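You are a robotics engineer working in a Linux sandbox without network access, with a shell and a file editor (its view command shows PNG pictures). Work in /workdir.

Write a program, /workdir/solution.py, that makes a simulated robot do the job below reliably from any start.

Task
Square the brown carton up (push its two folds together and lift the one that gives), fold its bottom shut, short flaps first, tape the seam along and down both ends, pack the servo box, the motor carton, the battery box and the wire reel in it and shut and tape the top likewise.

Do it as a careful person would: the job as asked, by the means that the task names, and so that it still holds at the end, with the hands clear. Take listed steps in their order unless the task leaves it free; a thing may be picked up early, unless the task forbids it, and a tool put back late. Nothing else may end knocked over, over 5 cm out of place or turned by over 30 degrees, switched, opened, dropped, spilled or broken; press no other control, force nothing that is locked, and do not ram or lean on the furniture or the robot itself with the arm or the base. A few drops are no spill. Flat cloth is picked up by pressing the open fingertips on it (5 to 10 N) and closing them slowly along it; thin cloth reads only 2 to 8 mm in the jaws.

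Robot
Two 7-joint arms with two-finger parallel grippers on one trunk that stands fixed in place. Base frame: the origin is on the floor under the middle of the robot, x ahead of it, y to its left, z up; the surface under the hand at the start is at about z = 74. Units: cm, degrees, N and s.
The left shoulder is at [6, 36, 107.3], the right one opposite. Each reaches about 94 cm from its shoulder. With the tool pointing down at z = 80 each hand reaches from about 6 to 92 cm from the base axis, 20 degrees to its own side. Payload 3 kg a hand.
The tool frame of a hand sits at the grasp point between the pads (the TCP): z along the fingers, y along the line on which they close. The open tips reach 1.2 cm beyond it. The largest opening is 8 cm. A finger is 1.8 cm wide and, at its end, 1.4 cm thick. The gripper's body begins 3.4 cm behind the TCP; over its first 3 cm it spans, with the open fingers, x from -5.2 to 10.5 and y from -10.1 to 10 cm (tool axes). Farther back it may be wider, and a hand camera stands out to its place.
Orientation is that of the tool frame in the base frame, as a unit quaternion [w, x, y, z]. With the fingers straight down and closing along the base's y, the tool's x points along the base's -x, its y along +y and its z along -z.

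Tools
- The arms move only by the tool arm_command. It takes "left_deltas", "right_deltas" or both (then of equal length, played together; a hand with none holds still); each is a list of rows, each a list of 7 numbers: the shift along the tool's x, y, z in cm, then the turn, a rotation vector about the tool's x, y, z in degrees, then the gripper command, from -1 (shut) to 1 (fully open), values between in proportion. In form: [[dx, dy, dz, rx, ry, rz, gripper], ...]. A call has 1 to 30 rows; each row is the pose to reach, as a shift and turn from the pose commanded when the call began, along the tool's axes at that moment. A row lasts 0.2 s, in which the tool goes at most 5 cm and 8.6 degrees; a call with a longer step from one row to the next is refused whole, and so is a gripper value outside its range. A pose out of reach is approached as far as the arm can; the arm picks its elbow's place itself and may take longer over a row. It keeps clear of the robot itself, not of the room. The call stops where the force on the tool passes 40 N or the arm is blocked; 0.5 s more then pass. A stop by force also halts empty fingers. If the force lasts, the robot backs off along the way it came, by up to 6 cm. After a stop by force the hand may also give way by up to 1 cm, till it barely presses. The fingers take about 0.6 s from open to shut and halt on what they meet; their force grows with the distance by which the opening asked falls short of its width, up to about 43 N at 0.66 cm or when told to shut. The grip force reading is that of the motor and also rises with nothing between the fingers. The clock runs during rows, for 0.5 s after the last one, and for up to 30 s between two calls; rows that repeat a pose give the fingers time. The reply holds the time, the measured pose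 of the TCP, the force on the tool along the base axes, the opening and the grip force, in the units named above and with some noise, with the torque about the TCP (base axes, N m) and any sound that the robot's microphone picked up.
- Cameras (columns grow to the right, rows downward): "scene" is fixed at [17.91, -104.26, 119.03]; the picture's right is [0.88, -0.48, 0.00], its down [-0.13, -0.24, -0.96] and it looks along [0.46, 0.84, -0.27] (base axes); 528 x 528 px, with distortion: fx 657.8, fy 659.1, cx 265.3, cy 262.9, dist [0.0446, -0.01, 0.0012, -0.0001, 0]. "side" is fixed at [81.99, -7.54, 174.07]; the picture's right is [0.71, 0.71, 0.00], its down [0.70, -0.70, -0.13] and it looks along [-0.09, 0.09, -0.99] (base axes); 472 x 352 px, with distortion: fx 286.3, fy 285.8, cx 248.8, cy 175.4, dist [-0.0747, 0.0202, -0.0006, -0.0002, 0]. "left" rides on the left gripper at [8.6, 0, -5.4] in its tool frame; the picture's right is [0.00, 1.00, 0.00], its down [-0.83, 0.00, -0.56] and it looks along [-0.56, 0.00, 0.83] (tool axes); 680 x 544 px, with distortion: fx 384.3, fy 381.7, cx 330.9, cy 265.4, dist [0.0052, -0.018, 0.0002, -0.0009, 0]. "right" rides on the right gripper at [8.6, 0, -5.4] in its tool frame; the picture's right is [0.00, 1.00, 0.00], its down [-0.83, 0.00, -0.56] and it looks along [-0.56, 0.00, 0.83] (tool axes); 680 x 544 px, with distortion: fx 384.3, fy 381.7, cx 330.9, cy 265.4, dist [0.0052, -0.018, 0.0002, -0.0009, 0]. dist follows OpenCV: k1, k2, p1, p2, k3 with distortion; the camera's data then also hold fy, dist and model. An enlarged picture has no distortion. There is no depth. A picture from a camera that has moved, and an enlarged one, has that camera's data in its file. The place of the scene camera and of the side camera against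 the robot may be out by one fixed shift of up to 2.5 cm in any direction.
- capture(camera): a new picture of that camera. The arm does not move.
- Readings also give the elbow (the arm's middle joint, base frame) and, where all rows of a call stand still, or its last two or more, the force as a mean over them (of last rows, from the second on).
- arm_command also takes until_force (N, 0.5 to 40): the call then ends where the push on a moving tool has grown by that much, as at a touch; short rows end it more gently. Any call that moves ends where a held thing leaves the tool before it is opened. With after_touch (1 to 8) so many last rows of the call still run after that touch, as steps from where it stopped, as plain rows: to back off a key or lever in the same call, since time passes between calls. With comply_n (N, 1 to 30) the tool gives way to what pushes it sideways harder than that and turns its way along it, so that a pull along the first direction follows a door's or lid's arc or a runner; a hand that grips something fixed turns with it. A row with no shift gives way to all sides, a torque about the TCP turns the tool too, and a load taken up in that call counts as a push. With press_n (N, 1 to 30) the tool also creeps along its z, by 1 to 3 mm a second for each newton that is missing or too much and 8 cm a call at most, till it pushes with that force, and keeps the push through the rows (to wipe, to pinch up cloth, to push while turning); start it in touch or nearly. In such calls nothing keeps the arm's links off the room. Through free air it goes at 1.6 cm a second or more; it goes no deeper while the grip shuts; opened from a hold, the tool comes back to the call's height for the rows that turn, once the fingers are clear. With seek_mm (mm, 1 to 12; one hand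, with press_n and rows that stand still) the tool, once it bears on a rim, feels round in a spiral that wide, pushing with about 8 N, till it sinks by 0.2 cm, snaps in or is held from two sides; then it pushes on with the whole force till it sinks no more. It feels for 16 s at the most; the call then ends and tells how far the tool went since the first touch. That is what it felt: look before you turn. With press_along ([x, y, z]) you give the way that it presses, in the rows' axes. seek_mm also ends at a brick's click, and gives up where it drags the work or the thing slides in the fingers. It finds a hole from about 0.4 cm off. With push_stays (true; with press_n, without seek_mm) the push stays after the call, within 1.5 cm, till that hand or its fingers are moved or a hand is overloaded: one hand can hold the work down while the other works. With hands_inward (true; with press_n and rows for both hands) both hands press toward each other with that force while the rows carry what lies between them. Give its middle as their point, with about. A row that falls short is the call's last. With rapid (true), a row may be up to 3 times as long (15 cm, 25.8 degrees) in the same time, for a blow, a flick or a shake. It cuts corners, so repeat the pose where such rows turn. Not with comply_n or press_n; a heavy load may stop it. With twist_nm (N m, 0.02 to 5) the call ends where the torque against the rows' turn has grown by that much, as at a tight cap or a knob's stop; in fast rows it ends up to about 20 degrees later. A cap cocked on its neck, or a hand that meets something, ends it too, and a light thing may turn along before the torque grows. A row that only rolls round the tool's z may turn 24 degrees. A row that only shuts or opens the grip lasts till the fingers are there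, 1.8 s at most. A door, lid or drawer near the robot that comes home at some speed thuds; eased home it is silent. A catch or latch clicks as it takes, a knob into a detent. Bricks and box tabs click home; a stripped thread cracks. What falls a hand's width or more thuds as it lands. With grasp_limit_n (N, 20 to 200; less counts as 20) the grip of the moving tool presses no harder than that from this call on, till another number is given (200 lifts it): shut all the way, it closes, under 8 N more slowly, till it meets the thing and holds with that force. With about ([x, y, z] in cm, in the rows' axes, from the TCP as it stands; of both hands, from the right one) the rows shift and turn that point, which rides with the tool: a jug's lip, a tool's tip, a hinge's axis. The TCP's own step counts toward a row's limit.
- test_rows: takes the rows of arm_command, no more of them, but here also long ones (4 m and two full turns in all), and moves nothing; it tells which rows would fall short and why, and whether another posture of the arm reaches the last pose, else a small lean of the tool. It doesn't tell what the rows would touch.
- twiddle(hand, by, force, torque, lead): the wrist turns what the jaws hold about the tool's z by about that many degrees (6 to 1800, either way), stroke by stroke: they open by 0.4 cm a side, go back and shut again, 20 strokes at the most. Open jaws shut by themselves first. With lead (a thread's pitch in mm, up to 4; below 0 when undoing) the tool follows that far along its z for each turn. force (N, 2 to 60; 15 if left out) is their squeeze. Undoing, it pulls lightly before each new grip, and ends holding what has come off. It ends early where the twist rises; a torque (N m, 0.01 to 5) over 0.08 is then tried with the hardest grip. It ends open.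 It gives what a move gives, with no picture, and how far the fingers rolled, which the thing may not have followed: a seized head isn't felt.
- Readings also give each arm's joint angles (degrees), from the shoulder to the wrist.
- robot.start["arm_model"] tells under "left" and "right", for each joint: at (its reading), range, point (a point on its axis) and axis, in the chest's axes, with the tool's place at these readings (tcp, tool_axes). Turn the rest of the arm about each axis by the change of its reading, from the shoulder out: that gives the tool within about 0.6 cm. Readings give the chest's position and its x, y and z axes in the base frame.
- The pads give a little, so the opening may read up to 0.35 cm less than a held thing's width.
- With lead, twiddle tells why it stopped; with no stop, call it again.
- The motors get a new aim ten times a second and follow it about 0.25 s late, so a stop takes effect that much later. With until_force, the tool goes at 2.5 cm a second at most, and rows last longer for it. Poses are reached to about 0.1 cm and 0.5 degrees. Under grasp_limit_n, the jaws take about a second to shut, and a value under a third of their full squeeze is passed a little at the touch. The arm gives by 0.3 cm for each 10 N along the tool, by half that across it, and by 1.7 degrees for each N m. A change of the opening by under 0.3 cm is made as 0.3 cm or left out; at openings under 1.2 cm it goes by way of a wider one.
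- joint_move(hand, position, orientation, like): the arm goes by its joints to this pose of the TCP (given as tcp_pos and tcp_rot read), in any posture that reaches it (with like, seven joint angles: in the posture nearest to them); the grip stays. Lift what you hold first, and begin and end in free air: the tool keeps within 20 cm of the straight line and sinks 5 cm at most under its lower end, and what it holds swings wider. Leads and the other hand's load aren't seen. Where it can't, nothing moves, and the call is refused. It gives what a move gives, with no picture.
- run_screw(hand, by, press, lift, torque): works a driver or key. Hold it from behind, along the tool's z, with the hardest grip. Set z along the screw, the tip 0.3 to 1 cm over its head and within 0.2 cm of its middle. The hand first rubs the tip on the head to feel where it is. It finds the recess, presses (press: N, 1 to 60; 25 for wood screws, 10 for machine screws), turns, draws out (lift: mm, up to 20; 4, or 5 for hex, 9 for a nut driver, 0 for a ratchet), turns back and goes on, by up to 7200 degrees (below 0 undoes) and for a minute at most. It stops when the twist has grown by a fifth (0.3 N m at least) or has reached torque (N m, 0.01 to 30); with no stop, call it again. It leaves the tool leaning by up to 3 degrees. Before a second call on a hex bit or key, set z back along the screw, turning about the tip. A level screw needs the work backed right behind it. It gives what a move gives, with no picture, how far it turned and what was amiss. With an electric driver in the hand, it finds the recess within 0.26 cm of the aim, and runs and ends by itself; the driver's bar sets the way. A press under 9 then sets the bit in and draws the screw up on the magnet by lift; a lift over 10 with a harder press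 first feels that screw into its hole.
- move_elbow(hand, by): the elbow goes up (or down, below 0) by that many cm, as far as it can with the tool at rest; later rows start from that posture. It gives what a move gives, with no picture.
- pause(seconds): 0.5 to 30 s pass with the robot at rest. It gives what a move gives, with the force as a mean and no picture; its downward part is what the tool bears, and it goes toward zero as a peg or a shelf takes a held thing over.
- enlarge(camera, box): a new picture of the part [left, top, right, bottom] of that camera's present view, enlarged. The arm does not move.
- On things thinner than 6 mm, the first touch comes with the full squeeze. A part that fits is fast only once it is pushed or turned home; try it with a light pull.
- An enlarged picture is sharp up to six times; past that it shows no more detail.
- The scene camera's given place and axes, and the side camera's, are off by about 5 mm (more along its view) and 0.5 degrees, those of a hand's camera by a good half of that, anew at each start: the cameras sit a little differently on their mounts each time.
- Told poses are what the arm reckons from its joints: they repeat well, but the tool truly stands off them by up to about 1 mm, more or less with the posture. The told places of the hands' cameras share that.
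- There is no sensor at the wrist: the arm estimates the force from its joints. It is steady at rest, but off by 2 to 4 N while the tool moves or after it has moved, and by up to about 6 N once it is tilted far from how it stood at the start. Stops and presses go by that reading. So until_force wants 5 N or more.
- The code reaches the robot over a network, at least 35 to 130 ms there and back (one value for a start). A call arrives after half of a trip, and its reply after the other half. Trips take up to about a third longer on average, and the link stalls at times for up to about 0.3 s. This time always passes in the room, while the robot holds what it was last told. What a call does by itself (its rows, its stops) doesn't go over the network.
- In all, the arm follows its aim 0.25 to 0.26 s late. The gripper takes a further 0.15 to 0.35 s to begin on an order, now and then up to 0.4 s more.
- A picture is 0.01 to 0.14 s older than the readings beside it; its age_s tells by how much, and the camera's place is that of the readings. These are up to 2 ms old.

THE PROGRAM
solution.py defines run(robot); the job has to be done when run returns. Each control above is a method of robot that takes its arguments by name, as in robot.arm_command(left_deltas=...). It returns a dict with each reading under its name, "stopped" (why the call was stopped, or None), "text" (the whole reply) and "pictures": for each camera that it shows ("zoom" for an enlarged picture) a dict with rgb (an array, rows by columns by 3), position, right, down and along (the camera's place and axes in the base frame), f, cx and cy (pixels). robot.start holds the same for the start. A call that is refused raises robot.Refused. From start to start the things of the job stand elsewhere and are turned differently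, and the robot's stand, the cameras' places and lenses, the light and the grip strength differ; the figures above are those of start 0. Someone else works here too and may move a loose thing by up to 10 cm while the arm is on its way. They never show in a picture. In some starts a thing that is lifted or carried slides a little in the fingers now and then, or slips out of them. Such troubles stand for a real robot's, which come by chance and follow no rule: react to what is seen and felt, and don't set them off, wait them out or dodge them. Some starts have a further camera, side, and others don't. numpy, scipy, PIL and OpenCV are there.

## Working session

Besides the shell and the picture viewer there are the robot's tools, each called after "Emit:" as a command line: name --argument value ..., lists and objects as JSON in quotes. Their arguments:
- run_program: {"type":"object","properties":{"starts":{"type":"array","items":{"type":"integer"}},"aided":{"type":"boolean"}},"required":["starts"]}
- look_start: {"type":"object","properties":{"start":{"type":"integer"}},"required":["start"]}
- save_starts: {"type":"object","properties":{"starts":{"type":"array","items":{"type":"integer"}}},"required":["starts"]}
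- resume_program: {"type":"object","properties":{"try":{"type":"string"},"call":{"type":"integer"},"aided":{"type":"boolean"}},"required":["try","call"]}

Start 0 reads:
time_s: 0.0
left_tcp_pos: [48.61, 22.26, 105.19]
left_tcp_rot: [0.0, 0.001, 1.0, 0.0]
left_force: [0.0, 0.0, 0.0]
left_moment: [0.0, 0.0, 0.0]
left_finger_gap: 8.0
left_gripper_force: 0.1
left_joint angles: [8.2, -16.1, 9.3, 139.0, 3.1, 57.0, 15.4]
left_elbow: [4.9, 34.81, 139.9]
right_tcp_pos: [63.32, -21.92, 108.11]
right_tcp_rot: [0.0, 0.0, 1.0, 0.0]
right_force: [0.0, 0.0, 0.0]
right_moment: [0.0, 0.0, 0.0]
right_finger_gap: 8.0
right_gripper_force: 0.0
right_joint angles: [9.4, 6.9, 4.7, 108.3, -0.6, 64.9, 14.3]
right_elbow: [17.7, -33.4, 137.71]
chest position: [-0.01, 0.0, 107.29]
chest axes: [[1.0, -0.0004, 0.0], [0.0004, 1.0, 0.0], [0.0, 0.0, 1.0]]
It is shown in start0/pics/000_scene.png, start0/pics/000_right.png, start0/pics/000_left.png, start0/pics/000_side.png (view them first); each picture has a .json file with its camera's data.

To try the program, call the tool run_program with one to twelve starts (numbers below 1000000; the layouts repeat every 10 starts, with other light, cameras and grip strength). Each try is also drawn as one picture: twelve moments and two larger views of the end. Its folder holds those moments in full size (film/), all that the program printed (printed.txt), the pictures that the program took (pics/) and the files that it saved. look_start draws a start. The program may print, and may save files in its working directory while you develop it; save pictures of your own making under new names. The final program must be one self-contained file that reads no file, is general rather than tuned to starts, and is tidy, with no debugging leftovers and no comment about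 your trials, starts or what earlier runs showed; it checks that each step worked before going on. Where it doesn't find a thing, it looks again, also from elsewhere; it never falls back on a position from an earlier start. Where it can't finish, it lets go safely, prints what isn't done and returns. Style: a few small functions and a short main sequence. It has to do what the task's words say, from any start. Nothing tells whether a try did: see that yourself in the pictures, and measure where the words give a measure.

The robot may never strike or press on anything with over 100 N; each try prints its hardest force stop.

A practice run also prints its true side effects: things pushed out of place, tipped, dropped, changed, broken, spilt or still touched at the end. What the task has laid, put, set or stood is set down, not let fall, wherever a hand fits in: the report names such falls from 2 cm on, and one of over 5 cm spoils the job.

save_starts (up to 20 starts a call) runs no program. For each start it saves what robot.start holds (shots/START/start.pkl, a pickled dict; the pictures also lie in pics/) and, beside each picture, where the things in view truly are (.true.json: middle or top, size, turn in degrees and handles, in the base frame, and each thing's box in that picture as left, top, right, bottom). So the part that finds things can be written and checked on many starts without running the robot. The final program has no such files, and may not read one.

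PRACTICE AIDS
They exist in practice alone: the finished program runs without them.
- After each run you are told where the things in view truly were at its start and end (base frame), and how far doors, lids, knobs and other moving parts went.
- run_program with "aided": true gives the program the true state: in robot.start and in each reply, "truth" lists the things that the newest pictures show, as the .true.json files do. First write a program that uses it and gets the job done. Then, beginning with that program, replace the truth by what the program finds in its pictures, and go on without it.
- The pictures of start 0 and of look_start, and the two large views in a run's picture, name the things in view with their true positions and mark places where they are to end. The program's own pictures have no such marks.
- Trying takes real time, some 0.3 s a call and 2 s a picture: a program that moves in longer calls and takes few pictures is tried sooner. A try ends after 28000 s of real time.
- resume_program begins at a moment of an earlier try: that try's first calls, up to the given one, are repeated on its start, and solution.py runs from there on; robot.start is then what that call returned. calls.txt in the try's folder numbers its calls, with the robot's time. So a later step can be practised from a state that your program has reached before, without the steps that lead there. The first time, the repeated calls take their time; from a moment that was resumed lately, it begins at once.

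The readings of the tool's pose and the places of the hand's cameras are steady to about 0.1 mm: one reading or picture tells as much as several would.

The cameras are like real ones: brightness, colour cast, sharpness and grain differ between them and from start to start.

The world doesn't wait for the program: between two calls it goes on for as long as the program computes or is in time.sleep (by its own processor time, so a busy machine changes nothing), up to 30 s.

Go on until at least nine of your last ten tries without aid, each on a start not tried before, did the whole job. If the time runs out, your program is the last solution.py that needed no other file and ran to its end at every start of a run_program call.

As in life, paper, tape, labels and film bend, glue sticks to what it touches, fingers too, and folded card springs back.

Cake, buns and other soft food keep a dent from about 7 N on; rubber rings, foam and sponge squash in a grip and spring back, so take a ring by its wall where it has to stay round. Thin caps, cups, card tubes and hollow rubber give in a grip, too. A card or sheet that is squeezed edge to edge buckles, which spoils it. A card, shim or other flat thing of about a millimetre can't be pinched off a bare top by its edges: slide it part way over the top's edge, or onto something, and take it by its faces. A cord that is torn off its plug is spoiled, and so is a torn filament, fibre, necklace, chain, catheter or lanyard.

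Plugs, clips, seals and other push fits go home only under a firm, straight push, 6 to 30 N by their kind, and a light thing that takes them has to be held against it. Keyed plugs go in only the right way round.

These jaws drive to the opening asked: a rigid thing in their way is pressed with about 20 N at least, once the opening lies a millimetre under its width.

```bash
cd /workdir; ls -laR . | head -60; for f in start0/pics/*.json; do echo $f; cat $f; echo; done; nproc; free -g; python3 --version
```

```text
.:
total 16
drwxr-xr-x  4 agent agent 4096 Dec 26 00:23 .
drwxr-xr-x 22 root  root  4096 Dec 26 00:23 ..
drwxr-xr-x  2 agent agent 4096 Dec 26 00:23 pics
drwxr-xr-x  3 agent agent 4096 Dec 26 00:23 start0

./pics:
total 8
drwxr-xr-x 2 agent agent 4096 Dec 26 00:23 .
drwxr-xr-x 4 agent agent 4096 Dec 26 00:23 ..

./start0:
total 12
drwxr-xr-x 3 agent agent 4096 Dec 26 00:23 .
drwxr-xr-x 4 agent agent 4096 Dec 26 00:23 ..
drwxr-xr-x 2 agent agent 4096 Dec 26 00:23 pics

./start0/pics:
total 1720
drwxr-xr-x 2 agent agent   4096 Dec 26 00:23 .
drwxr-xr-x 3 agent agent   4096 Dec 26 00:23 ..
-rw-r--r-- 1 agent agent    270 Jan  1  1970 000_left.json
-rw-r--r-- 1 agent agent 545777 Jan  1  1970 000_left.png
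-rw-r--r-- 1 agent agent    271 Jan  1  1970 000_right.json
-rw-r--r-- 1 agent agent 455663 Jan  1  1970 000_right.png
-rw-r--r-- 1 agent agent    274 Jan  1  1970 000_scene.json
-rw-r--r-- 1 agent agent 454385 Jan  1  1970 000_scene.png
-rw-r--r-- 1 agent agent    274 Jan  1  1970 000_side.json
-rw-r--r-- 1 agent agent 270450 Jan  1  1970 000_side.png
start0/pics/000_left.json
{"position": [39.91, 22.34, 110.66], "right": [0.0011, 1.0, 0.0019], "down": [0.8268, -0.002, 0.5625], "along": [0.5625, 0.0009, -0.8268], "f": 384.3, "cx": 330.9, "cy": 265.4, "fy": 381.7, "dist": [0.0052, -0.018, 0.0002, -0.0009, 0], "model": "radial", "age_s": 0.045}
start0/pics/000_right.json
{"position": [54.75, -21.99, 113.52], "right": [0.0008, 1.0, 0.001], "down": [0.8271, -0.0012, 0.5622], "along": [0.5621, 0.0004, -0.8271], "f": 384.3, "cx": 330.9, "cy": 265.4, "fy": 381.7, "dist": [0.0052, -0.018, 0.0002, -0.0009, 0], "model": "radial", "age_s": 0.028}
start0/pics/000_scene.json
{"position": [17.91, -104.26, 119.03], "right": [0.8756, -0.483, 0.0], "down": [-0.1311, -0.2376, -0.9625], "along": [0.4648, 0.8428, -0.2714], "f": 657.8, "cx": 265.3, "cy": 262.9, "fy": 659.1, "dist": [0.0446, -0.01, 0.0012, -0.0001, 0], "model": "radial", "age_s": 0.037}
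start0/pics/000_side.json
{"position": [81.99, -7.54, 174.07], "right": [0.7058, 0.7085, 0.0], "down": [0.7025, -0.6998, -0.1296], "along": [-0.0918, 0.0915, -0.9916], "f": 286.3, "cx": 248.8, "cy": 175.4, "fy": 285.8, "dist": [-0.0747, 0.0202, -0.0006, -0.0002, 0], "model": "radial", "age_s": 0.03}
2
               total        used        free      shared  buff/cache   available
Mem:               3           0           3           0           0           3
Swap:              0           0           0
Python 3.13.15
```

View /workdir/start0/pics/000_scene.png

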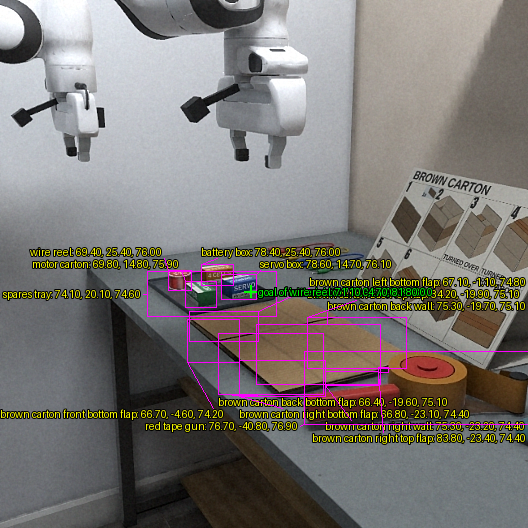

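View /workdir/start0/pics/000_right.png

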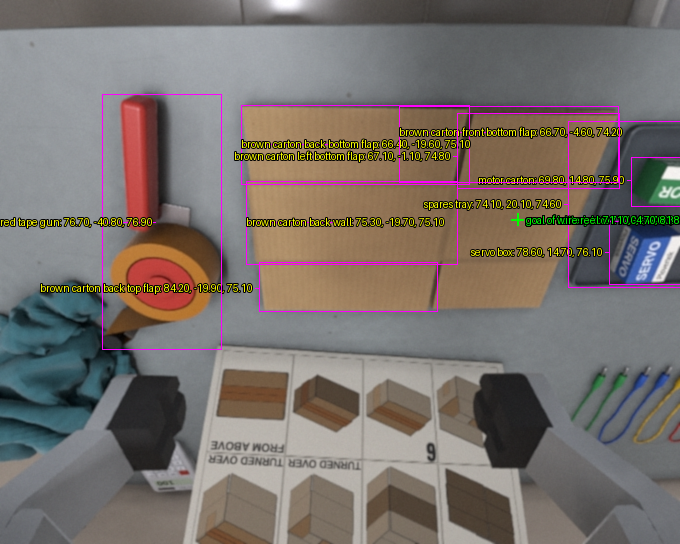

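View /workdir/start0/pics/000_left.png

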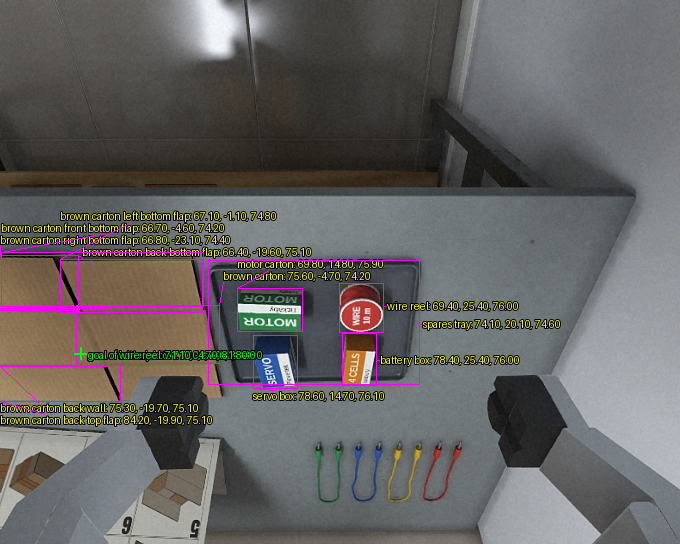

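View /workdir/start0/pics/000_side.png

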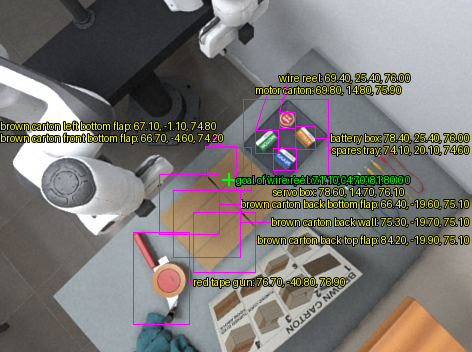

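Emit:
save_starts --starts '[0,1,2,3,4,5,6,7,8,9,10,11,12,13,14,15,16,17,18,19]'

```text
shots/0: start.pkl, pics/000_scene.true.json, pics/000_right.true.json, pics/000_left.true.json, pics/000_side.true.json
shots/1: start.pkl, pics/000_scene.true.json, pics/000_right.true.json, pics/000_left.true.json, pics/000_side.true.json
shots/2: start.pkl, pics/000_scene.true.json, pics/000_right.true.json, pics/000_left.true.json, pics/000_side.true.json
shots/3: start.pkl, pics/000_scene.true.json, pics/000_right.true.json, pics/000_left.true.json, pics/000_side.true.json
shots/4: start.pkl, pics/000_scene.true.json, pics/000_right.true.json, pics/000_left.true.json, pics/000_side.true.json
shots/5: start.pkl, pics/000_scene.true.json, pics/000_right.true.json, pics/000_left.true.json, pics/000_side.true.json
shots/6: start.pkl, pics/000_scene.true.json, pics/000_right.true.json, pics/000_left.true.json, pics/000_side.true.json
shots/7: start.pkl, pics/000_scene.true.json, pics/000_right.true.json, pics/000_left.true.json, pics/000_side.true.json
shots/8: start.pkl, pics/000_scene.true.json, pics/000_right.true.json, pics/000_left.true.json, pics/000_side.true.json
shots/9: start.pkl, pics/000_scene.true.json, pics/000_right.true.json, pics/000_left.true.json, pics/000_side.true.json
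shots/10: start.pkl, pics/000_scene.true.json, pics/000_right.true.json, pics/000_left.true.json, pics/000_side.true.json
shots/11: start.pkl, pics/000_scene.true.json, pics/000_right.true.json, pics/000_left.true.json, pics/000_side.true.json
shots/12: start.pkl, pics/000_scene.true.json, pics/000_right.true.json, pics/000_left.true.json, pics/000_side.true.json
shots/13: start.pkl, pics/000_scene.true.json, pics/000_right.true.json, pics/000_left.true.json, pics/000_side.true.json
shots/14: start.pkl, pics/000_scene.true.json, pics/000_right.true.json, pics/000_left.true.json, pics/000_side.true.json
shots/15: start.pkl, pics/000_scene.true.json, pics/000_right.true.json, pics/000_left.true.json, pics/000_side.true.json
shots/16: start.pkl, pics/000_scene.true.json, pics/000_right.true.json, pics/000_left.true.json, pics/000_side.true.json
shots/17: start.pkl, pics/000_scene.true.json, pics/000_right.true.json, pics/000_left.true.json, pics/000_side.true.json
shots/18: start.pkl, pics/000_scene.true.json, pics/000_right.true.json, pics/000_left.true.json, pics/000_side.true.json
shots/19: start.pkl, pics/000_scene.true.json, pics/000_right.true.json, pics/000_left.true.json, pics/000_side.true.json
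```

```bash
cd /workdir; ls shots/0 shots/0/pics; cat shots/0/pics/000_side.true.json; echo; python3 -c "
import pickle
s=pickle.load(open('shots/0/start.pkl','rb'))
for k,v in s.items():
    if k=='pictures':
        for c,p in v.items(): print(c,{a:(b.shape if a=='rgb' else b) for a,b in p.items()})
    else: print(k,repr(v))
"; pip list 2>/dev/null
```

```text
shots/0:
pics
start.pkl

shots/0/pics:
000_left.json
000_left.png
000_left.true.json
000_right.json
000_right.png
000_right.true.json
000_scene.json
000_scene.png
000_scene.true.json
000_side.json
000_side.png
000_side.true.json
{"time_s": 0.0, "things": [{"name": "brown carton", "centre": [75.6, -4.7, 74.2], "size": [22.0, 10.1, 0.4], "yaw": -91.0, "tilt": 0, "foot_top_z": [74.0, 74.3]}, {"name": "servo box", "centre": [78.6, 14.7, 76.1], "size": [6.2, 4.4, 3.4], "yaw": -175.0, "tilt": 0, "foot_top_z": [74.4, 77.8], "box": [273, 148, 296, 170]}, {"name": "brown carton inside", "top": [71.1, -4.7, 81.8], "size": [20.8, 13.8], "yaw": -91.0}, {"name": "motor carton", "centre": [69.8, 14.8, 75.9], "size": [7.2, 4.0, 3.0], "yaw": -93.0, "tilt": 0, "foot_top_z": [74.4, 77.4], "box": [255, 130, 278, 153]}, {"name": "battery box", "centre": [78.4, 25.4, 76.0], "size": [6.4, 3.6, 3.2], "yaw": 176.0, "tilt": 0, "foot_top_z": [74.4, 77.6], "box": [295, 126, 315, 149]}, {"name": "wire reel", "centre": [69.4, 25.4, 76.0], "size": [5.0, 5.0, 3.2], "yaw": -179.0, "tilt": 0, "foot_top_z": [74.4, 77.6], "box": [279, 112, 295, 128]}, {"name": "brown carton back bottom flap", "centre": [66.4, -19.6, 75.1], "handles": [[63.4, -23.1, 75.1]], "moves": "turns", "axis": [-0.02, -1.0, 0.0], "pivot": [70.3, -19.6, 75.1], "now": 0.0, "shut_open": [90.0, 0.0], "box": [159, 174, 219, 234]}, {"name": "brown carton right bottom flap", "centre":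 [66.8, -23.1, 74.4], "handles": [[63.8, -20.6, 74.4]], "moves": "turns", "axis": [0.02, 1.0, -0.03], "pivot": [70.6, -23.1, 74.4], "now": -0.0, "shut_open": [90.0, 0.0]}, {"name": "brown carton back wall", "centre": [75.3, -19.7, 75.1], "moves": "turns", "axis": [-1.0, 0.02, 0.0], "pivot": [75.1, -30.7, 74.9], "now": 178.0, "shut_open": [90.0, 0.0], "box": [173, 190, 240, 257]}, {"name": "brown carton right wall", "centre": [75.3, -23.2, 74.4], "moves": "turns", "axis": [-1.0, 0.02, 0.0], "pivot": [75.4, -15.7, 74.3], "now": 2.0, "shut_open": [90.0, 0.0]}, {"name": "brown carton front bottom flap", "centre": [66.7, -4.6, 74.2], "handles": [[63.8, -1.0, 74.2]], "moves": "turns", "axis": [0.02, 1.0, 0.0], "pivot": [70.5, -4.6, 74.2], "now": 0.0, "shut_open": [90.0, 0.0], "box": [205, 146, 236, 190]}, {"name": "brown carton back top flap", "centre": [84.2, -19.9, 75.1], "handles": [[87.2, -19.9, 75.1]], "moves": "turns", "axis": [0.02, 1.0, 0.0], "pivot": [80.4, -19.8, 75.1], "now": 0.0, "shut_open": [90.0, 0.0], "box": [193, 212, 255, 272]}, {"name": "brown carton right top flap", "centre": [83.8, -23.4, 74.4], "handles": [[86.7, -23.4, 74.4]], "moves": "turns", "axis": [-0.02, -1.0, 0.03], "pivot": [79.9, -23.3, 74.4], "now": -0.0, "shut_open": [90.0, 0.0]}, {"name": "brown carton left bottom flap", "centre": [67.1, -1.1, 74.8], "handles": [[64.1, -3.4, 74.9]], "moves": "turns", "axis": [-0.02, -1.0, 0.03], "pivot": [71.0, -1.1, 74.8], "now": 0.0, "shut_open": [90.0, 0.0], "box": [207, 147, 251, 190]}, {"name": "red tape gun", "centre": [76.7, -40.8, 76.9], "size": [30.7, 12.5, 5.8], "yaw": -14.0, "tilt": 0, "foot_top_z": [74.0, 79.8], "handles": [[67.2, -40.3, 76.9]], "box": [133, 232, 189, 324]}, {"name": "spares tray", "centre": [74.1, 20.1, 74.6], "size": [20.0, 24.0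, 1.2], "yaw": -179.0, "tilt": 0, "foot_top_z": [74.0, 75.2], "box": [243, 99, 328, 183]}]}
stopped None
text 'time_s: 0.0\nleft_tcp_pos: [48.61, 22.26, 105.19]\nleft_tcp_rot: [0.0, 0.001, 1.0, 0.0]\nleft_force: [0.0, 0.0, 0.0]\nleft_moment: [0.0, 0.0, 0.0]\nleft_finger_gap: 8.0\nleft_gripper_force: 0.1\nleft_joint angles: [8.2, -16.1, 9.3, 139.0, 3.1, 57.0, 15.4]\nleft_elbow: [4.9, 34.81, 139.9]\nright_tcp_pos: [63.32, -21.92, 108.11]\nright_tcp_rot: [0.0, 0.0, 1.0, 0.0]\nright_force: [0.0, 0.0, 0.0]\nright_moment: [0.0, 0.0, 0.0]\nright_finger_gap: 8.0\nright_gripper_force: 0.0\nright_joint angles: [9.4, 6.9, 4.7, 108.3, -0.6, 64.9, 14.3]\nright_elbow: [17.7, -33.4, 137.71]\nchest position: [-0.01, 0.0, 107.29]\nchest axes: [[1.0, -0.0004, 0.0], [0.0004, 1.0, 0.0], [0.0, 0.0, 1.0]]'
time_s 0.0
left_tcp_pos [48.61, 22.26, 105.19]
left_tcp_rot [0.0, 0.001, 1.0, 0.0]
left_force [0.0, 0.0, 0.0]
left_moment [0.0, 0.0, 0.0]
left_finger_gap 8.0
left_gripper_force 0.1
left_joint angles [8.2, -16.1, 9.3, 139.0, 3.1, 57.0, 15.4]
left_elbow [4.9, 34.81, 139.9]
right_tcp_pos [63.32, -21.92, 108.11]
right_tcp_rot [0.0, 0.0, 1.0, 0.0]
right_force [0.0, 0.0, 0.0]
right_moment [0.0, 0.0, 0.0]
right_finger_gap 8.0
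right_gripper_force 0.0
right_joint angles [9.4, 6.9, 4.7, 108.3, -0.6, 64.9, 14.3]
right_elbow [17.7, -33.4, 137.71]
chest position [-0.01, 0.0, 107.29]
chest axes [[1.0, -0.0004, 0.0], [0.0004, 1.0, 0.0], [0.0, 0.0, 1.0]]
scene {'position': array([  17.91, -104.26,  119.03]), 'right': array([ 0.8756, -0.483 ,  0.    ]), 'down': array([-0.1311, -0.2376, -0.9625]), 'along': array([ 0.4648,  0.8428, -0.2714]), 'f': 657.8, 'cx': 265.3, 'cy': 262.9, 'fy': 659.1, 'dist': array([ 0.0446, -0.01  ,  0.0012, -0.0001,  0.    ]), 'model': 'radial', 'age_s': 0.037, 'rgb': (528, 528, 3)}
right {'position': array([ 54.75, -21.99, 113.52]), 'right': array([8.e-04, 1.e+00, 1.e-03]), 'down': array([ 0.8271, -0.0012,  0.5622]), 'along': array([ 5.621e-01,  4.000e-04, -8.271e-01]), 'f': 384.3, 'cx': 330.9, 'cy': 265.4, 'fy': 381.7, 'dist': array([ 0.0052, -0.018 ,  0.0002, -0.0009,  0.    ]), 'model': 'radial', 'age_s': 0.028, 'rgb': (544, 680, 3)}
left {'position': array([ 39.91,  22.34, 110.66]), 'right': array([0.0011, 1.    , 0.0019]), 'down': array([ 0.8268, -0.002 ,  0.5625]), 'along': array([ 0.5625,  0.0009, -0.8268]), 'f': 384.3, 'cx': 330.9, 'cy': 265.4, 'fy': 381.7, 'dist': array([ 0.0052, -0.018 ,  0.0002, -0.0009,  0.    ]), 'model': 'radial', 'age_s': 0.045, 'rgb': (544, 680, 3)}
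side {'position': array([ 81.99,  -7.54, 174.07]), 'right': array([0.7058, 0.7085, 0.    ]), 'down': array([ 0.7025, -0.6998, -0.1296]), 'along': array([-0.0918,  0.0915, -0.9916]), 'f': 286.3, 'cx': 248.8, 'cy': 175.4, 'fy': 285.8, 'dist': array([-0.0747,  0.0202, -0.0006, -0.0002,  0.    ]), 'model': 'radial', 'age_s': 0.03, 'rgb': (352, 472, 3)}
arm_model {'left': {'at': [8.16, -16.11, 9.33, 139.0, 3.06, 56.96, 15.41], 'range': [[-164.0, 164.0], [-99.0, 99.0], [-164.0, 164.0], [6.0, 174.0], [-164.0, 164.0], [-33.0, 179.0], [-209.0, 119.0]], 'point': [[6.0, 36.0, 0.0], [6.0, 36.0, 0.0], [-2.68, 37.24, 30.36], [4.87, 34.81, 32.62], [40.11, 24.61, 18.58], [40.11, 24.61, 18.58], [48.59, 22.27, 7.88]], 'axis': [[0.0, 0.0, -1.0], [0.1419, 0.9899, 0.0], [0.2747, -0.0394, -0.9607], [0.2942, 0.9547, 0.045], [-0.8079, 0.2233, 0.5454], [0.2665, 0.9638, 0.0002], [0.0001, -0.0003, 1.0]], 'slides': [False, False, False, False, False, False, False], 'tcp': [48.59, 22.27, -2.12], 'tool_axes': [[-1.0, 0.0007, 0.0001], [0.0007, 1.0, 0.0003], [-0.0001, 0.0003, -1.0]]}, 'right': {'at': [9.35, 6.91, 4.66, 108.29, -0.62, 64.85, 14.26], 'range': [[-164.0, 164.0], [-99.0, 99.0], [-164.0, 164.0], [6.0, 174.0], [-164.0, 164.0], [-33.0, 179.0], [-209.0, 119.0]], 'point': [[6.0, -36.0, 0.0], [6.0, -36.0, 0.0], [9.75, -35.38, 31.37], [17.69, -33.39, 30.38], [54.8, -24.07, 21.51], [54.8, -24.07, 21.51], [63.33, -21.91, 10.81]], 'axis': [[0.0, 0.0, 1.0], [-0.1625, 0.9867, 0.0], [0.1186, 0.0195, 0.9927], [-0.2415, 0.9703, 0.0098], [0.8772, 0.2226, -0.4254], [-0.246, 0.9693, -0.0001], [-0.0004, -0.0002, -1.0]], 'slides': [False, False, False, False, False, False, False], 'tcp': [63.32, -21.91, 0.81], 'tool_axes': [[-1.0, 0.0002, 0.0004], [0.0002, 1.0, -0.0002], [-0.0004, -0.0002, -1.0]]}}
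```

```bash
cd /workdir; python3 - <<'E'
import json,glob,pickle
for s in range(20):
    th={}
    for f in glob.glob(f'shots/{s}/pics/*.true.json'):
        for t in json.load(open(f))['things']: th[t['name']]=t
    st=pickle.load(open(f'shots/{s}/start.pkl','rb'))
    print('== ',s, list(st['pictures']), st['left_tcp_pos'], st['right_tcp_pos'], st['chest position'], st['pictures']['scene']['position'])
    for n,t in th.items():
        if 'flap' in n or 'wall' in n: continue
        print('   ',n,t.get('centre',t.get('top')),t.get('size'),t.get('yaw'),t.get('handles',''))
E
python3 -c "import cv2,scipy,numpy;print(cv2.__version__,scipy.__version__,numpy.__version__)"; python3 -c "import mujoco"; python3 -c "import matplotlib"; which gcc g++ cc
```

```text
==  0 ['scene', 'right', 'left', 'side'] [48.61, 22.26, 105.19] [63.32, -21.92, 108.11] [-0.01, 0.0, 107.29] [  17.91 -104.26  119.03]
    brown carton [75.6, -4.7, 74.2] [22.0, 10.1, 0.4] -91.0 
    servo box [78.6, 14.7, 76.1] [6.2, 4.4, 3.4] -175.0 
    brown carton inside [71.1, -4.7, 81.8] [20.8, 13.8] -91.0 
    motor carton [69.8, 14.8, 75.9] [7.2, 4.0, 3.0] -93.0 
    battery box [78.4, 25.4, 76.0] [6.4, 3.6, 3.2] 176.0 
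    wire reel [69.4, 25.4, 76.0] [5.0, 5.0, 3.2] -179.0 
    red tape gun [76.7, -40.8, 76.9] [30.7, 12.5, 5.8] -14.0 [[67.2, -40.3, 76.9]]
    spares tray [74.1, 20.1, 74.6] [20.0, 24.0, 1.2] -179.0 
==  1 ['scene', 'right', 'left', 'side'] [40.33, 31.88, 101.3] [52.19, -7.53, 99.43] [0.01, -0.0, 107.3] [ 56.33 -21.85 170.43]
    brown carton [71.0, 4.3, 74.2] [22.0, 10.1, 0.4] -91.0 
    servo box [78.6, 33.8, 76.1] [6.2, 4.4, 3.4] -99.0 
    brown carton inside [66.6, 4.3, 81.8] [20.8, 13.8] -91.0 
    motor carton [76.3, 25.3, 75.9] [7.2, 4.0, 3.0] -17.0 
    battery box [68.2, 36.3, 76.0] [6.4, 3.6, 3.2] -108.0 
    wire reel [65.9, 27.6, 76.0] [5.0, 5.0, 3.2] -103.0 
    red tape gun [70.7, -36.1, 76.9] [30.7, 12.5, 5.8] 4.0 [[61.4, -38.4, 76.9]]
==  2 ['scene', 'right', 'left', 'side'] [52.96, 28.6, 107.46] [65.57, -15.25, 106.03] [0.01, 0.01, 107.29] [ 28.28   8.09 200.76]
    brown carton [74.2, 1.3, 74.2] [22.0, 10.1, 0.4] -103.0 
    servo box [72.0, 25.1, 76.1] [6.2, 4.4, 3.4] 99.0 
    brown carton inside [69.9, 2.3, 81.8] [20.8, 13.8] -103.0 
    motor carton [71.5, 33.9, 75.9] [7.2, 4.0, 3.0] -179.0 
    battery box [82.6, 26.0, 76.0] [6.4, 3.6, 3.2] 90.0 
    wire reel [82.1, 35.0, 76.0] [5.0, 5.0, 3.2] 95.0 
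    red tape gun [74.7, -38.0, 76.9] [30.7, 12.5, 5.8] 7.0 [[65.6, -40.8, 76.9]]
==  3 ['scene', 'right', 'left', 'side'] [44.89, 38.53, 97.53] [51.96, -6.62, 97.65] [0.01, 0.01, 107.3] [ 13.14 -55.9  111.06]
    brown carton [67.0, 2.4, 74.2] [22.0, 10.1, 0.4] -81.0 
    servo box [74.5, 27.1, 76.1] [6.2, 4.4, 3.4] -174.0 
    brown carton inside [62.6, 1.7, 81.8] [20.8, 13.8] -81.0 
    motor carton [65.7, 27.0, 75.9] [7.2, 4.0, 3.0] -92.0 
    battery box [74.1, 37.8, 76.0] [6.4, 3.6, 3.2] 177.0 
    wire reel [65.1, 37.6, 76.0] [5.0, 5.0, 3.2] -178.0 
    spares tray [69.9, 32.4, 74.6] [20.0, 24.0, 1.2] -178.0 
==  4 ['scene', 'right', 'left', 'side'] [49.21, 31.88, 101.91] [48.26, -5.51, 102.1] [-0.01, 0.0, 107.32] [ 48.14 -66.75 121.44]
    brown carton [68.0, 4.9, 74.2] [22.0, 10.1, 0.4] -69.0 
    servo box [78.4, 28.1, 76.1] [6.2, 4.4, 3.4] 176.0 
    brown carton inside [63.8, 3.3, 81.8] [20.8, 13.8] -69.0 
    motor carton [69.7, 29.5, 75.9] [7.2, 4.0, 3.0] -102.0 
    battery box [79.9, 38.7, 76.0] [6.4, 3.6, 3.2] 167.0 
    wire reel [71.0, 40.1, 76.0] [5.0, 5.0, 3.2] 172.0 
    spares tray [74.8, 34.1, 74.6] [20.0, 24.0, 1.2] 172.0 
==  5 ['scene', 'right', 'left', 'side'] [54.72, 36.56, 105.06] [52.56, -9.96, 102.11] [-0.01, 0.01, 107.32] [ 17.58 -51.66 112.66]
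    brown carton [74.5, 2.1, 74.2] [22.0, 10.1, 0.4] -104.0 
    servo box [68.8, 35.2, 76.1] [6.2, 4.4, 3.4] 128.0 
    brown carton inside [70.2, 3.2, 81.8] [20.8, 13.8] -104.0 
    motor carton [64.1, 42.6, 75.9] [7.2, 4.0, 3.0] -150.0 
    battery box [77.7, 41.1, 76.0] [6.4, 3.6, 3.2] 119.0 
    wire reel [72.9, 48.7, 76.0] [5.0, 5.0, 3.2] 124.0 
    spares tray [70.9, 41.9, 74.6] [20.0, 24.0, 1.2] 124.0 
==  6 ['scene', 'right', 'left', 'side'] [45.24, 30.22, 101.28] [59.64, -10.75, 101.91] [0.01, -0.03, 107.28] [ 56.61  10.28 178.07]
    brown carton [73.4, 0.3, 74.2] [22.0, 10.1, 0.4] -110.0 
    servo box [75.9, 36.7, 76.1] [6.2, 4.4, 3.4] -9.0 
    brown carton inside [69.2, 1.9, 81.8] [20.8, 13.8] -110.0 
    motor carton [84.4, 34.5, 75.9] [7.2, 4.0, 3.0] 73.0 
    battery box [73.6, 26.3, 76.0] [6.4, 3.6, 3.2] -18.0 
    wire reel [82.3, 24.1, 76.0] [5.0, 5.0, 3.2] -13.0 
==  7 ['scene', 'right', 'left', 'side'] [50.93, 33.11, 106.37] [47.92, -7.37, 98.24] [-0.0, -0.02, 107.3] [ 22.49 -58.79 109.05]
    brown carton [71.0, 0.5, 74.2] [22.0, 10.1, 0.4] -90.0 
    servo box [66.9, 36.7, 76.1] [6.2, 4.4, 3.4] 76.0 
    brown carton inside [66.5, 0.5, 81.8] [20.8, 13.8] -90.0 
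    motor carton [69.9, 45.0, 75.9] [7.2, 4.0, 3.0] 158.0 
    battery box [77.1, 33.4, 76.0] [6.4, 3.6, 3.2] 67.0 
    wire reel [80.1, 41.9, 76.0] [5.0, 5.0, 3.2] 72.0 
    spares tray [73.5, 39.2, 74.6] [20.0, 24.0, 1.2] 72.0 
==  8 ['scene', 'right', 'left', 'side'] [48.09, 29.09, 97.47] [63.61, -20.71, 102.38] [-0.0, -0.01, 107.28] [ 69.63  13.4  168.51]
    brown carton [73.4, -0.6, 74.2] [22.0, 10.1, 0.4] -100.0 
    servo box [83.5, 19.9, 76.1] [6.2, 4.4, 3.4] -179.0 
    brown carton inside [69.0, 0.2, 81.8] [20.8, 13.8] -100.0 
    motor carton [74.8, 20.7, 75.9] [7.2, 4.0, 3.0] -97.0 
    battery box [84.1, 30.6, 76.0] [6.4, 3.6, 3.2] 172.0 
    wire reel [75.1, 31.3, 76.0] [5.0, 5.0, 3.2] 177.0 
    red tape gun [77.7, -36.6, 76.9] [30.7, 12.5, 5.8] -11.0 [[68.1, -36.5, 76.9]]
==  9 ['scene', 'right', 'left', 'side'] [58.83, 37.12, 97.55] [58.17, -15.01, 98.15] [0.01, 0.0, 107.3] [ 11.98 -65.02 105.61]
    brown carton [68.7, -10.2, 74.2] [22.0, 10.1, 0.4] -73.0 
    servo box [79.0, 24.1, 76.1] [6.2, 4.4, 3.4] -174.0 
    brown carton inside [64.5, -11.5, 81.8] [20.8, 13.8] -73.0 
    motor carton [70.2, 24.0, 75.9] [7.2, 4.0, 3.0] -92.0 
    battery box [78.5, 34.8, 76.0] [6.4, 3.6, 3.2] 177.0 
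    wire reel [69.5, 34.6, 76.0] [5.0, 5.0, 3.2] -178.0 
    spares tray [74.3, 29.4, 74.6] [20.0, 24.0, 1.2] -178.0 
==  10 ['scene', 'right', 'left', 'side'] [57.15, 24.36, 106.59] [62.09, -15.94, 100.31] [0.01, -0.01, 107.29] [  8.37 -94.47 130.76]
    brown carton [75.6, -4.7, 74.2] [22.0, 10.1, 0.4] -91.0 
    servo box [78.6, 14.7, 76.1] [6.2, 4.4, 3.4] -175.0 
    brown carton inside [71.1, -4.7, 81.8] [20.8, 13.8] -91.0 
    motor carton [69.8, 14.8, 75.9] [7.2, 4.0, 3.0] -93.0 
    battery box [78.4, 25.4, 76.0] [6.4, 3.6, 3.2] 176.0 
    wire reel [69.4, 25.4, 76.0] [5.0, 5.0, 3.2] -179.0 
==  11 ['scene', 'right', 'left', 'side'] [45.9, 28.46, 102.42] [48.07, -6.8, 101.64] [-0.03, 0.01, 107.3] [ -14.97 -121.58  133.84]
    brown carton [71.0, 4.3, 74.2] [22.0, 10.1, 0.4] -91.0 
    servo box [78.6, 33.8, 76.1] [6.2, 4.4, 3.4] -99.0 
    brown carton inside [66.6, 4.3, 81.8] [20.8, 13.8] -91.0 
    motor carton [76.3, 25.3, 75.9] [7.2, 4.0, 3.0] -17.0 
    battery box [68.2, 36.3, 76.0] [6.4, 3.6, 3.2] -108.0 
    wire reel [65.9, 27.6, 76.0] [5.0, 5.0, 3.2] -103.0 
    spares tray [72.2, 30.8, 74.6] [20.0, 24.0, 1.2] -103.0 
==  12 ['scene', 'right', 'left', 'side'] [48.45, 29.6, 101.7] [63.95, -13.95, 107.15] [-0.01, -0.0, 107.3] [ 43.91  12.54 169.06]
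    brown carton [74.2, 1.3, 74.2] [22.0, 10.1, 0.4] -103.0 
    servo box [72.0, 25.0, 76.1] [6.2, 4.4, 3.4] 99.0 
    brown carton inside [69.9, 2.3, 81.8] [20.8, 13.8] -103.0 
    motor carton [71.5, 33.8, 75.9] [7.2, 4.0, 3.0] -179.0 
    battery box [82.6, 25.9, 76.0] [6.4, 3.6, 3.2] 90.0 
    wire reel [82.1, 34.9, 76.0] [5.0, 5.0, 3.2] 95.0 
    spares tray [77.1, 29.9, 74.6] [20.0, 24.0, 1.2] 95.0 
    red tape gun [74.7, -38.1, 76.9] [30.7, 12.5, 5.8] 7.0 [[65.6, -40.9, 76.9]]
==  13 ['scene', 'right', 'left', 'side'] [40.75, 33.07, 103.64] [54.14, -12.01, 104.32] [0.0, 0.0, 107.28] [  30.8  -100.91  132.42]
    brown carton [67.0, 2.4, 74.2] [22.0, 10.1, 0.4] -81.0 
    servo box [74.5, 27.1, 76.1] [6.2, 4.4, 3.4] -174.0 
    brown carton inside [62.6, 1.7, 81.8] [20.8, 13.8] -81.0 
    motor carton [65.7, 27.0, 75.9] [7.2, 4.0, 3.0] -92.0 
    battery box [74.1, 37.8, 76.0] [6.4, 3.6, 3.2] 177.0 
    wire reel [65.1, 37.6, 76.0] [5.0, 5.0, 3.2] -178.0 
    red tape gun [73.1, -32.0, 76.9] [30.7, 12.5, 5.8] 2.0 [[63.9, -34.1, 76.9]]
==  14 ['scene', 'right', 'left', 'side'] [41.96, 29.69, 101.03] [48.09, -6.47, 98.41] [0.01, -0.01, 107.32] [ 33.68 -62.63 116.21]
    brown carton [68.0, 4.9, 74.2] [22.0, 10.1, 0.4] -69.0 
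    servo box [78.4, 28.1, 76.1] [6.2, 4.4, 3.4] 176.0 
    brown carton inside [63.8, 3.3, 81.8] [20.8, 13.8] -69.0 
    motor carton [69.7, 29.5, 75.9] [7.2, 4.0, 3.0] -102.0 
    battery box [79.9, 38.7, 76.0] [6.4, 3.6, 3.2] 167.0 
    wire reel [71.0, 40.1, 76.0] [5.0, 5.0, 3.2] 172.0 
    red tape gun [73.5, -27.1, 76.9] [30.7, 12.5, 5.8] 3.0 [[64.2, -29.3, 76.9]]
==  15 ['scene', 'right', 'left', 'side'] [43.43, 34.56, 98.78] [65.32, -2.41, 103.58] [-0.0, -0.0, 107.3] [ 45.3   33.54 170.18]
    servo box [68.8, 35.2, 76.1] [6.2, 4.4, 3.4] 128.0 
    brown carton inside [70.2, 3.2, 81.8] [20.8, 13.8] -104.0 
    motor carton [64.1, 42.7, 75.9] [7.2, 4.0, 3.0] -150.0 
    battery box [77.7, 41.1, 76.0] [6.4, 3.6, 3.2] 119.0 
    wire reel [72.8, 48.7, 76.0] [5.0, 5.0, 3.2] 124.0 
    spares tray [70.9, 41.9, 74.6] [20.0, 24.0, 1.2] 124.0 
    red tape gun [72.1, -34.0, 76.9] [30.7, 12.5, 5.8] 0.0 [[62.7, -35.7, 76.9]]
==  16 ['scene', 'right', 'left', 'side'] [45.44, 25.58, 100.65] [64.81, -19.9, 97.89] [0.01, -0.0, 107.29] [ 52.56  26.53 174.5 ]
    brown carton [73.4, 0.3, 74.2] [22.0, 10.1, 0.4] -110.0 
    servo box [75.9, 36.7, 76.1] [6.2, 4.4, 3.4] -9.0 
    brown carton inside [69.2, 1.9, 81.8] [20.8, 13.8] -110.0 
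    motor carton [84.4, 34.5, 75.9] [7.2, 4.0, 3.0] 73.0 
    battery box [73.6, 26.2, 76.0] [6.4, 3.6, 3.2] -18.0 
    wire reel [82.3, 24.1, 76.0] [5.0, 5.0, 3.2] -13.0 
    red tape gun [84.1, -39.3, 76.9] [30.7, 12.5, 5.8] -17.0 [[74.6, -38.1, 76.9]]
==  17 ['scene', 'right', 'left', 'side'] [49.41, 45.5, 100.65] [65.18, -16.42, 107.77] [-0.01, 0.01, 107.3] [ -6.92 -73.47 132.3 ]
    brown carton [71.0, 0.5, 74.2] [22.0, 10.1, 0.4] -90.0 
    servo box [66.9, 36.7, 76.1] [6.2, 4.4, 3.4] 76.0 
    brown carton inside [66.5, 0.5, 81.8] [20.8, 13.8] -90.0 
    motor carton [69.9, 45.0, 75.9] [7.2, 4.0, 3.0] 158.0 
    battery box [77.1, 33.4, 76.0] [6.4, 3.6, 3.2] 67.0 
    wire reel [80.1, 41.9, 76.0] [5.0, 5.0, 3.2] 72.0 
    spares tray [73.5, 39.2, 74.6] [20.0, 24.0, 1.2] 72.0 
==  18 ['scene', 'right', 'left', 'side'] [53.64, 35.58, 107.64] [56.97, -16.36, 101.48] [-0.0, 0.0, 107.29] [ 51.32  16.87 169.74]
    brown carton [73.4, -0.6, 74.2] [22.0, 10.1, 0.4] -100.0 
    servo box [83.5, 19.9, 76.1] [6.2, 4.4, 3.4] -179.0 
    brown carton inside [69.0, 0.2, 81.8] [20.8, 13.8] -100.0 
    motor carton [74.8, 20.7, 75.9] [7.2, 4.0, 3.0] -97.0 
    battery box [84.1, 30.6, 76.0] [6.4, 3.6, 3.2] 172.0 
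    wire reel [75.1, 31.3, 76.0] [5.0, 5.0, 3.2] 177.0 
    red tape gun [77.7, -36.6, 76.9] [30.7, 12.5, 5.8] -11.0 [[68.1, -36.5, 76.9]]
    spares tray [79.4, 25.7, 74.6] [20.0, 24.0, 1.2] 177.0 
==  19 ['scene', 'right', 'left', 'side'] [48.09, 30.84, 106.96] [56.4, -12.91, 105.2] [-0.01, 0.0, 107.3] [ 11.33 -60.16 118.66]
    brown carton [68.7, -10.2, 74.2] [22.0, 10.1, 0.4] -73.0 
    servo box [79.0, 24.1, 76.1] [6.2, 4.4, 3.4] -174.0 
    brown carton inside [64.5, -11.5, 81.8] [20.8, 13.8] -73.0 
    motor carton [70.2, 24.0, 75.9] [7.2, 4.0, 3.0] -92.0 
    battery box [78.5, 34.7, 76.0] [6.4, 3.6, 3.2] 177.0 
    wire reel [69.5, 34.6, 76.0] [5.0, 5.0, 3.2] -178.0 
    spares tray [74.4, 29.4, 74.6] [20.0, 24.0, 1.2] -178.0 
4.12.0 1.16.1 2.3.5Traceback (most recent call last):
  File "<string>", line 1, in <module>
    import matplotlib
ModuleNotFoundError: No module named 'matplotlib'
which: no gcc in (/usr/local/sbin:/usr/local/bin:/usr/sbin:/usr/bin:/sbin:/bin)
which: no g++ in (/usr/local/sbin:/usr/local/bin:/usr/sbin:/usr/bin:/sbin:/bin)
which: no cc in (/usr/local/sbin:/usr/local/bin:/usr/sbin:/usr/bin:/sbin:/bin)
```

```bash
cd /workdir; mkdir -p tmp; python3 - <<'E'
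from PIL import Image
import numpy as np
for cam in ['scene','right','left']:
    ims=[Image.open(f'shots/{s}/pics/000_{cam}.png').convert('RGB').resize((480,420)) for s in range(10)]
    W=Image.new('RGB',(480*4,420*3))
    for i,im in enumerate(ims): W.paste(im,((i%4)*480,(i//4)*420))
    W.save(f'tmp/all_{cam}.png')
E
```

```text
(no output)
```

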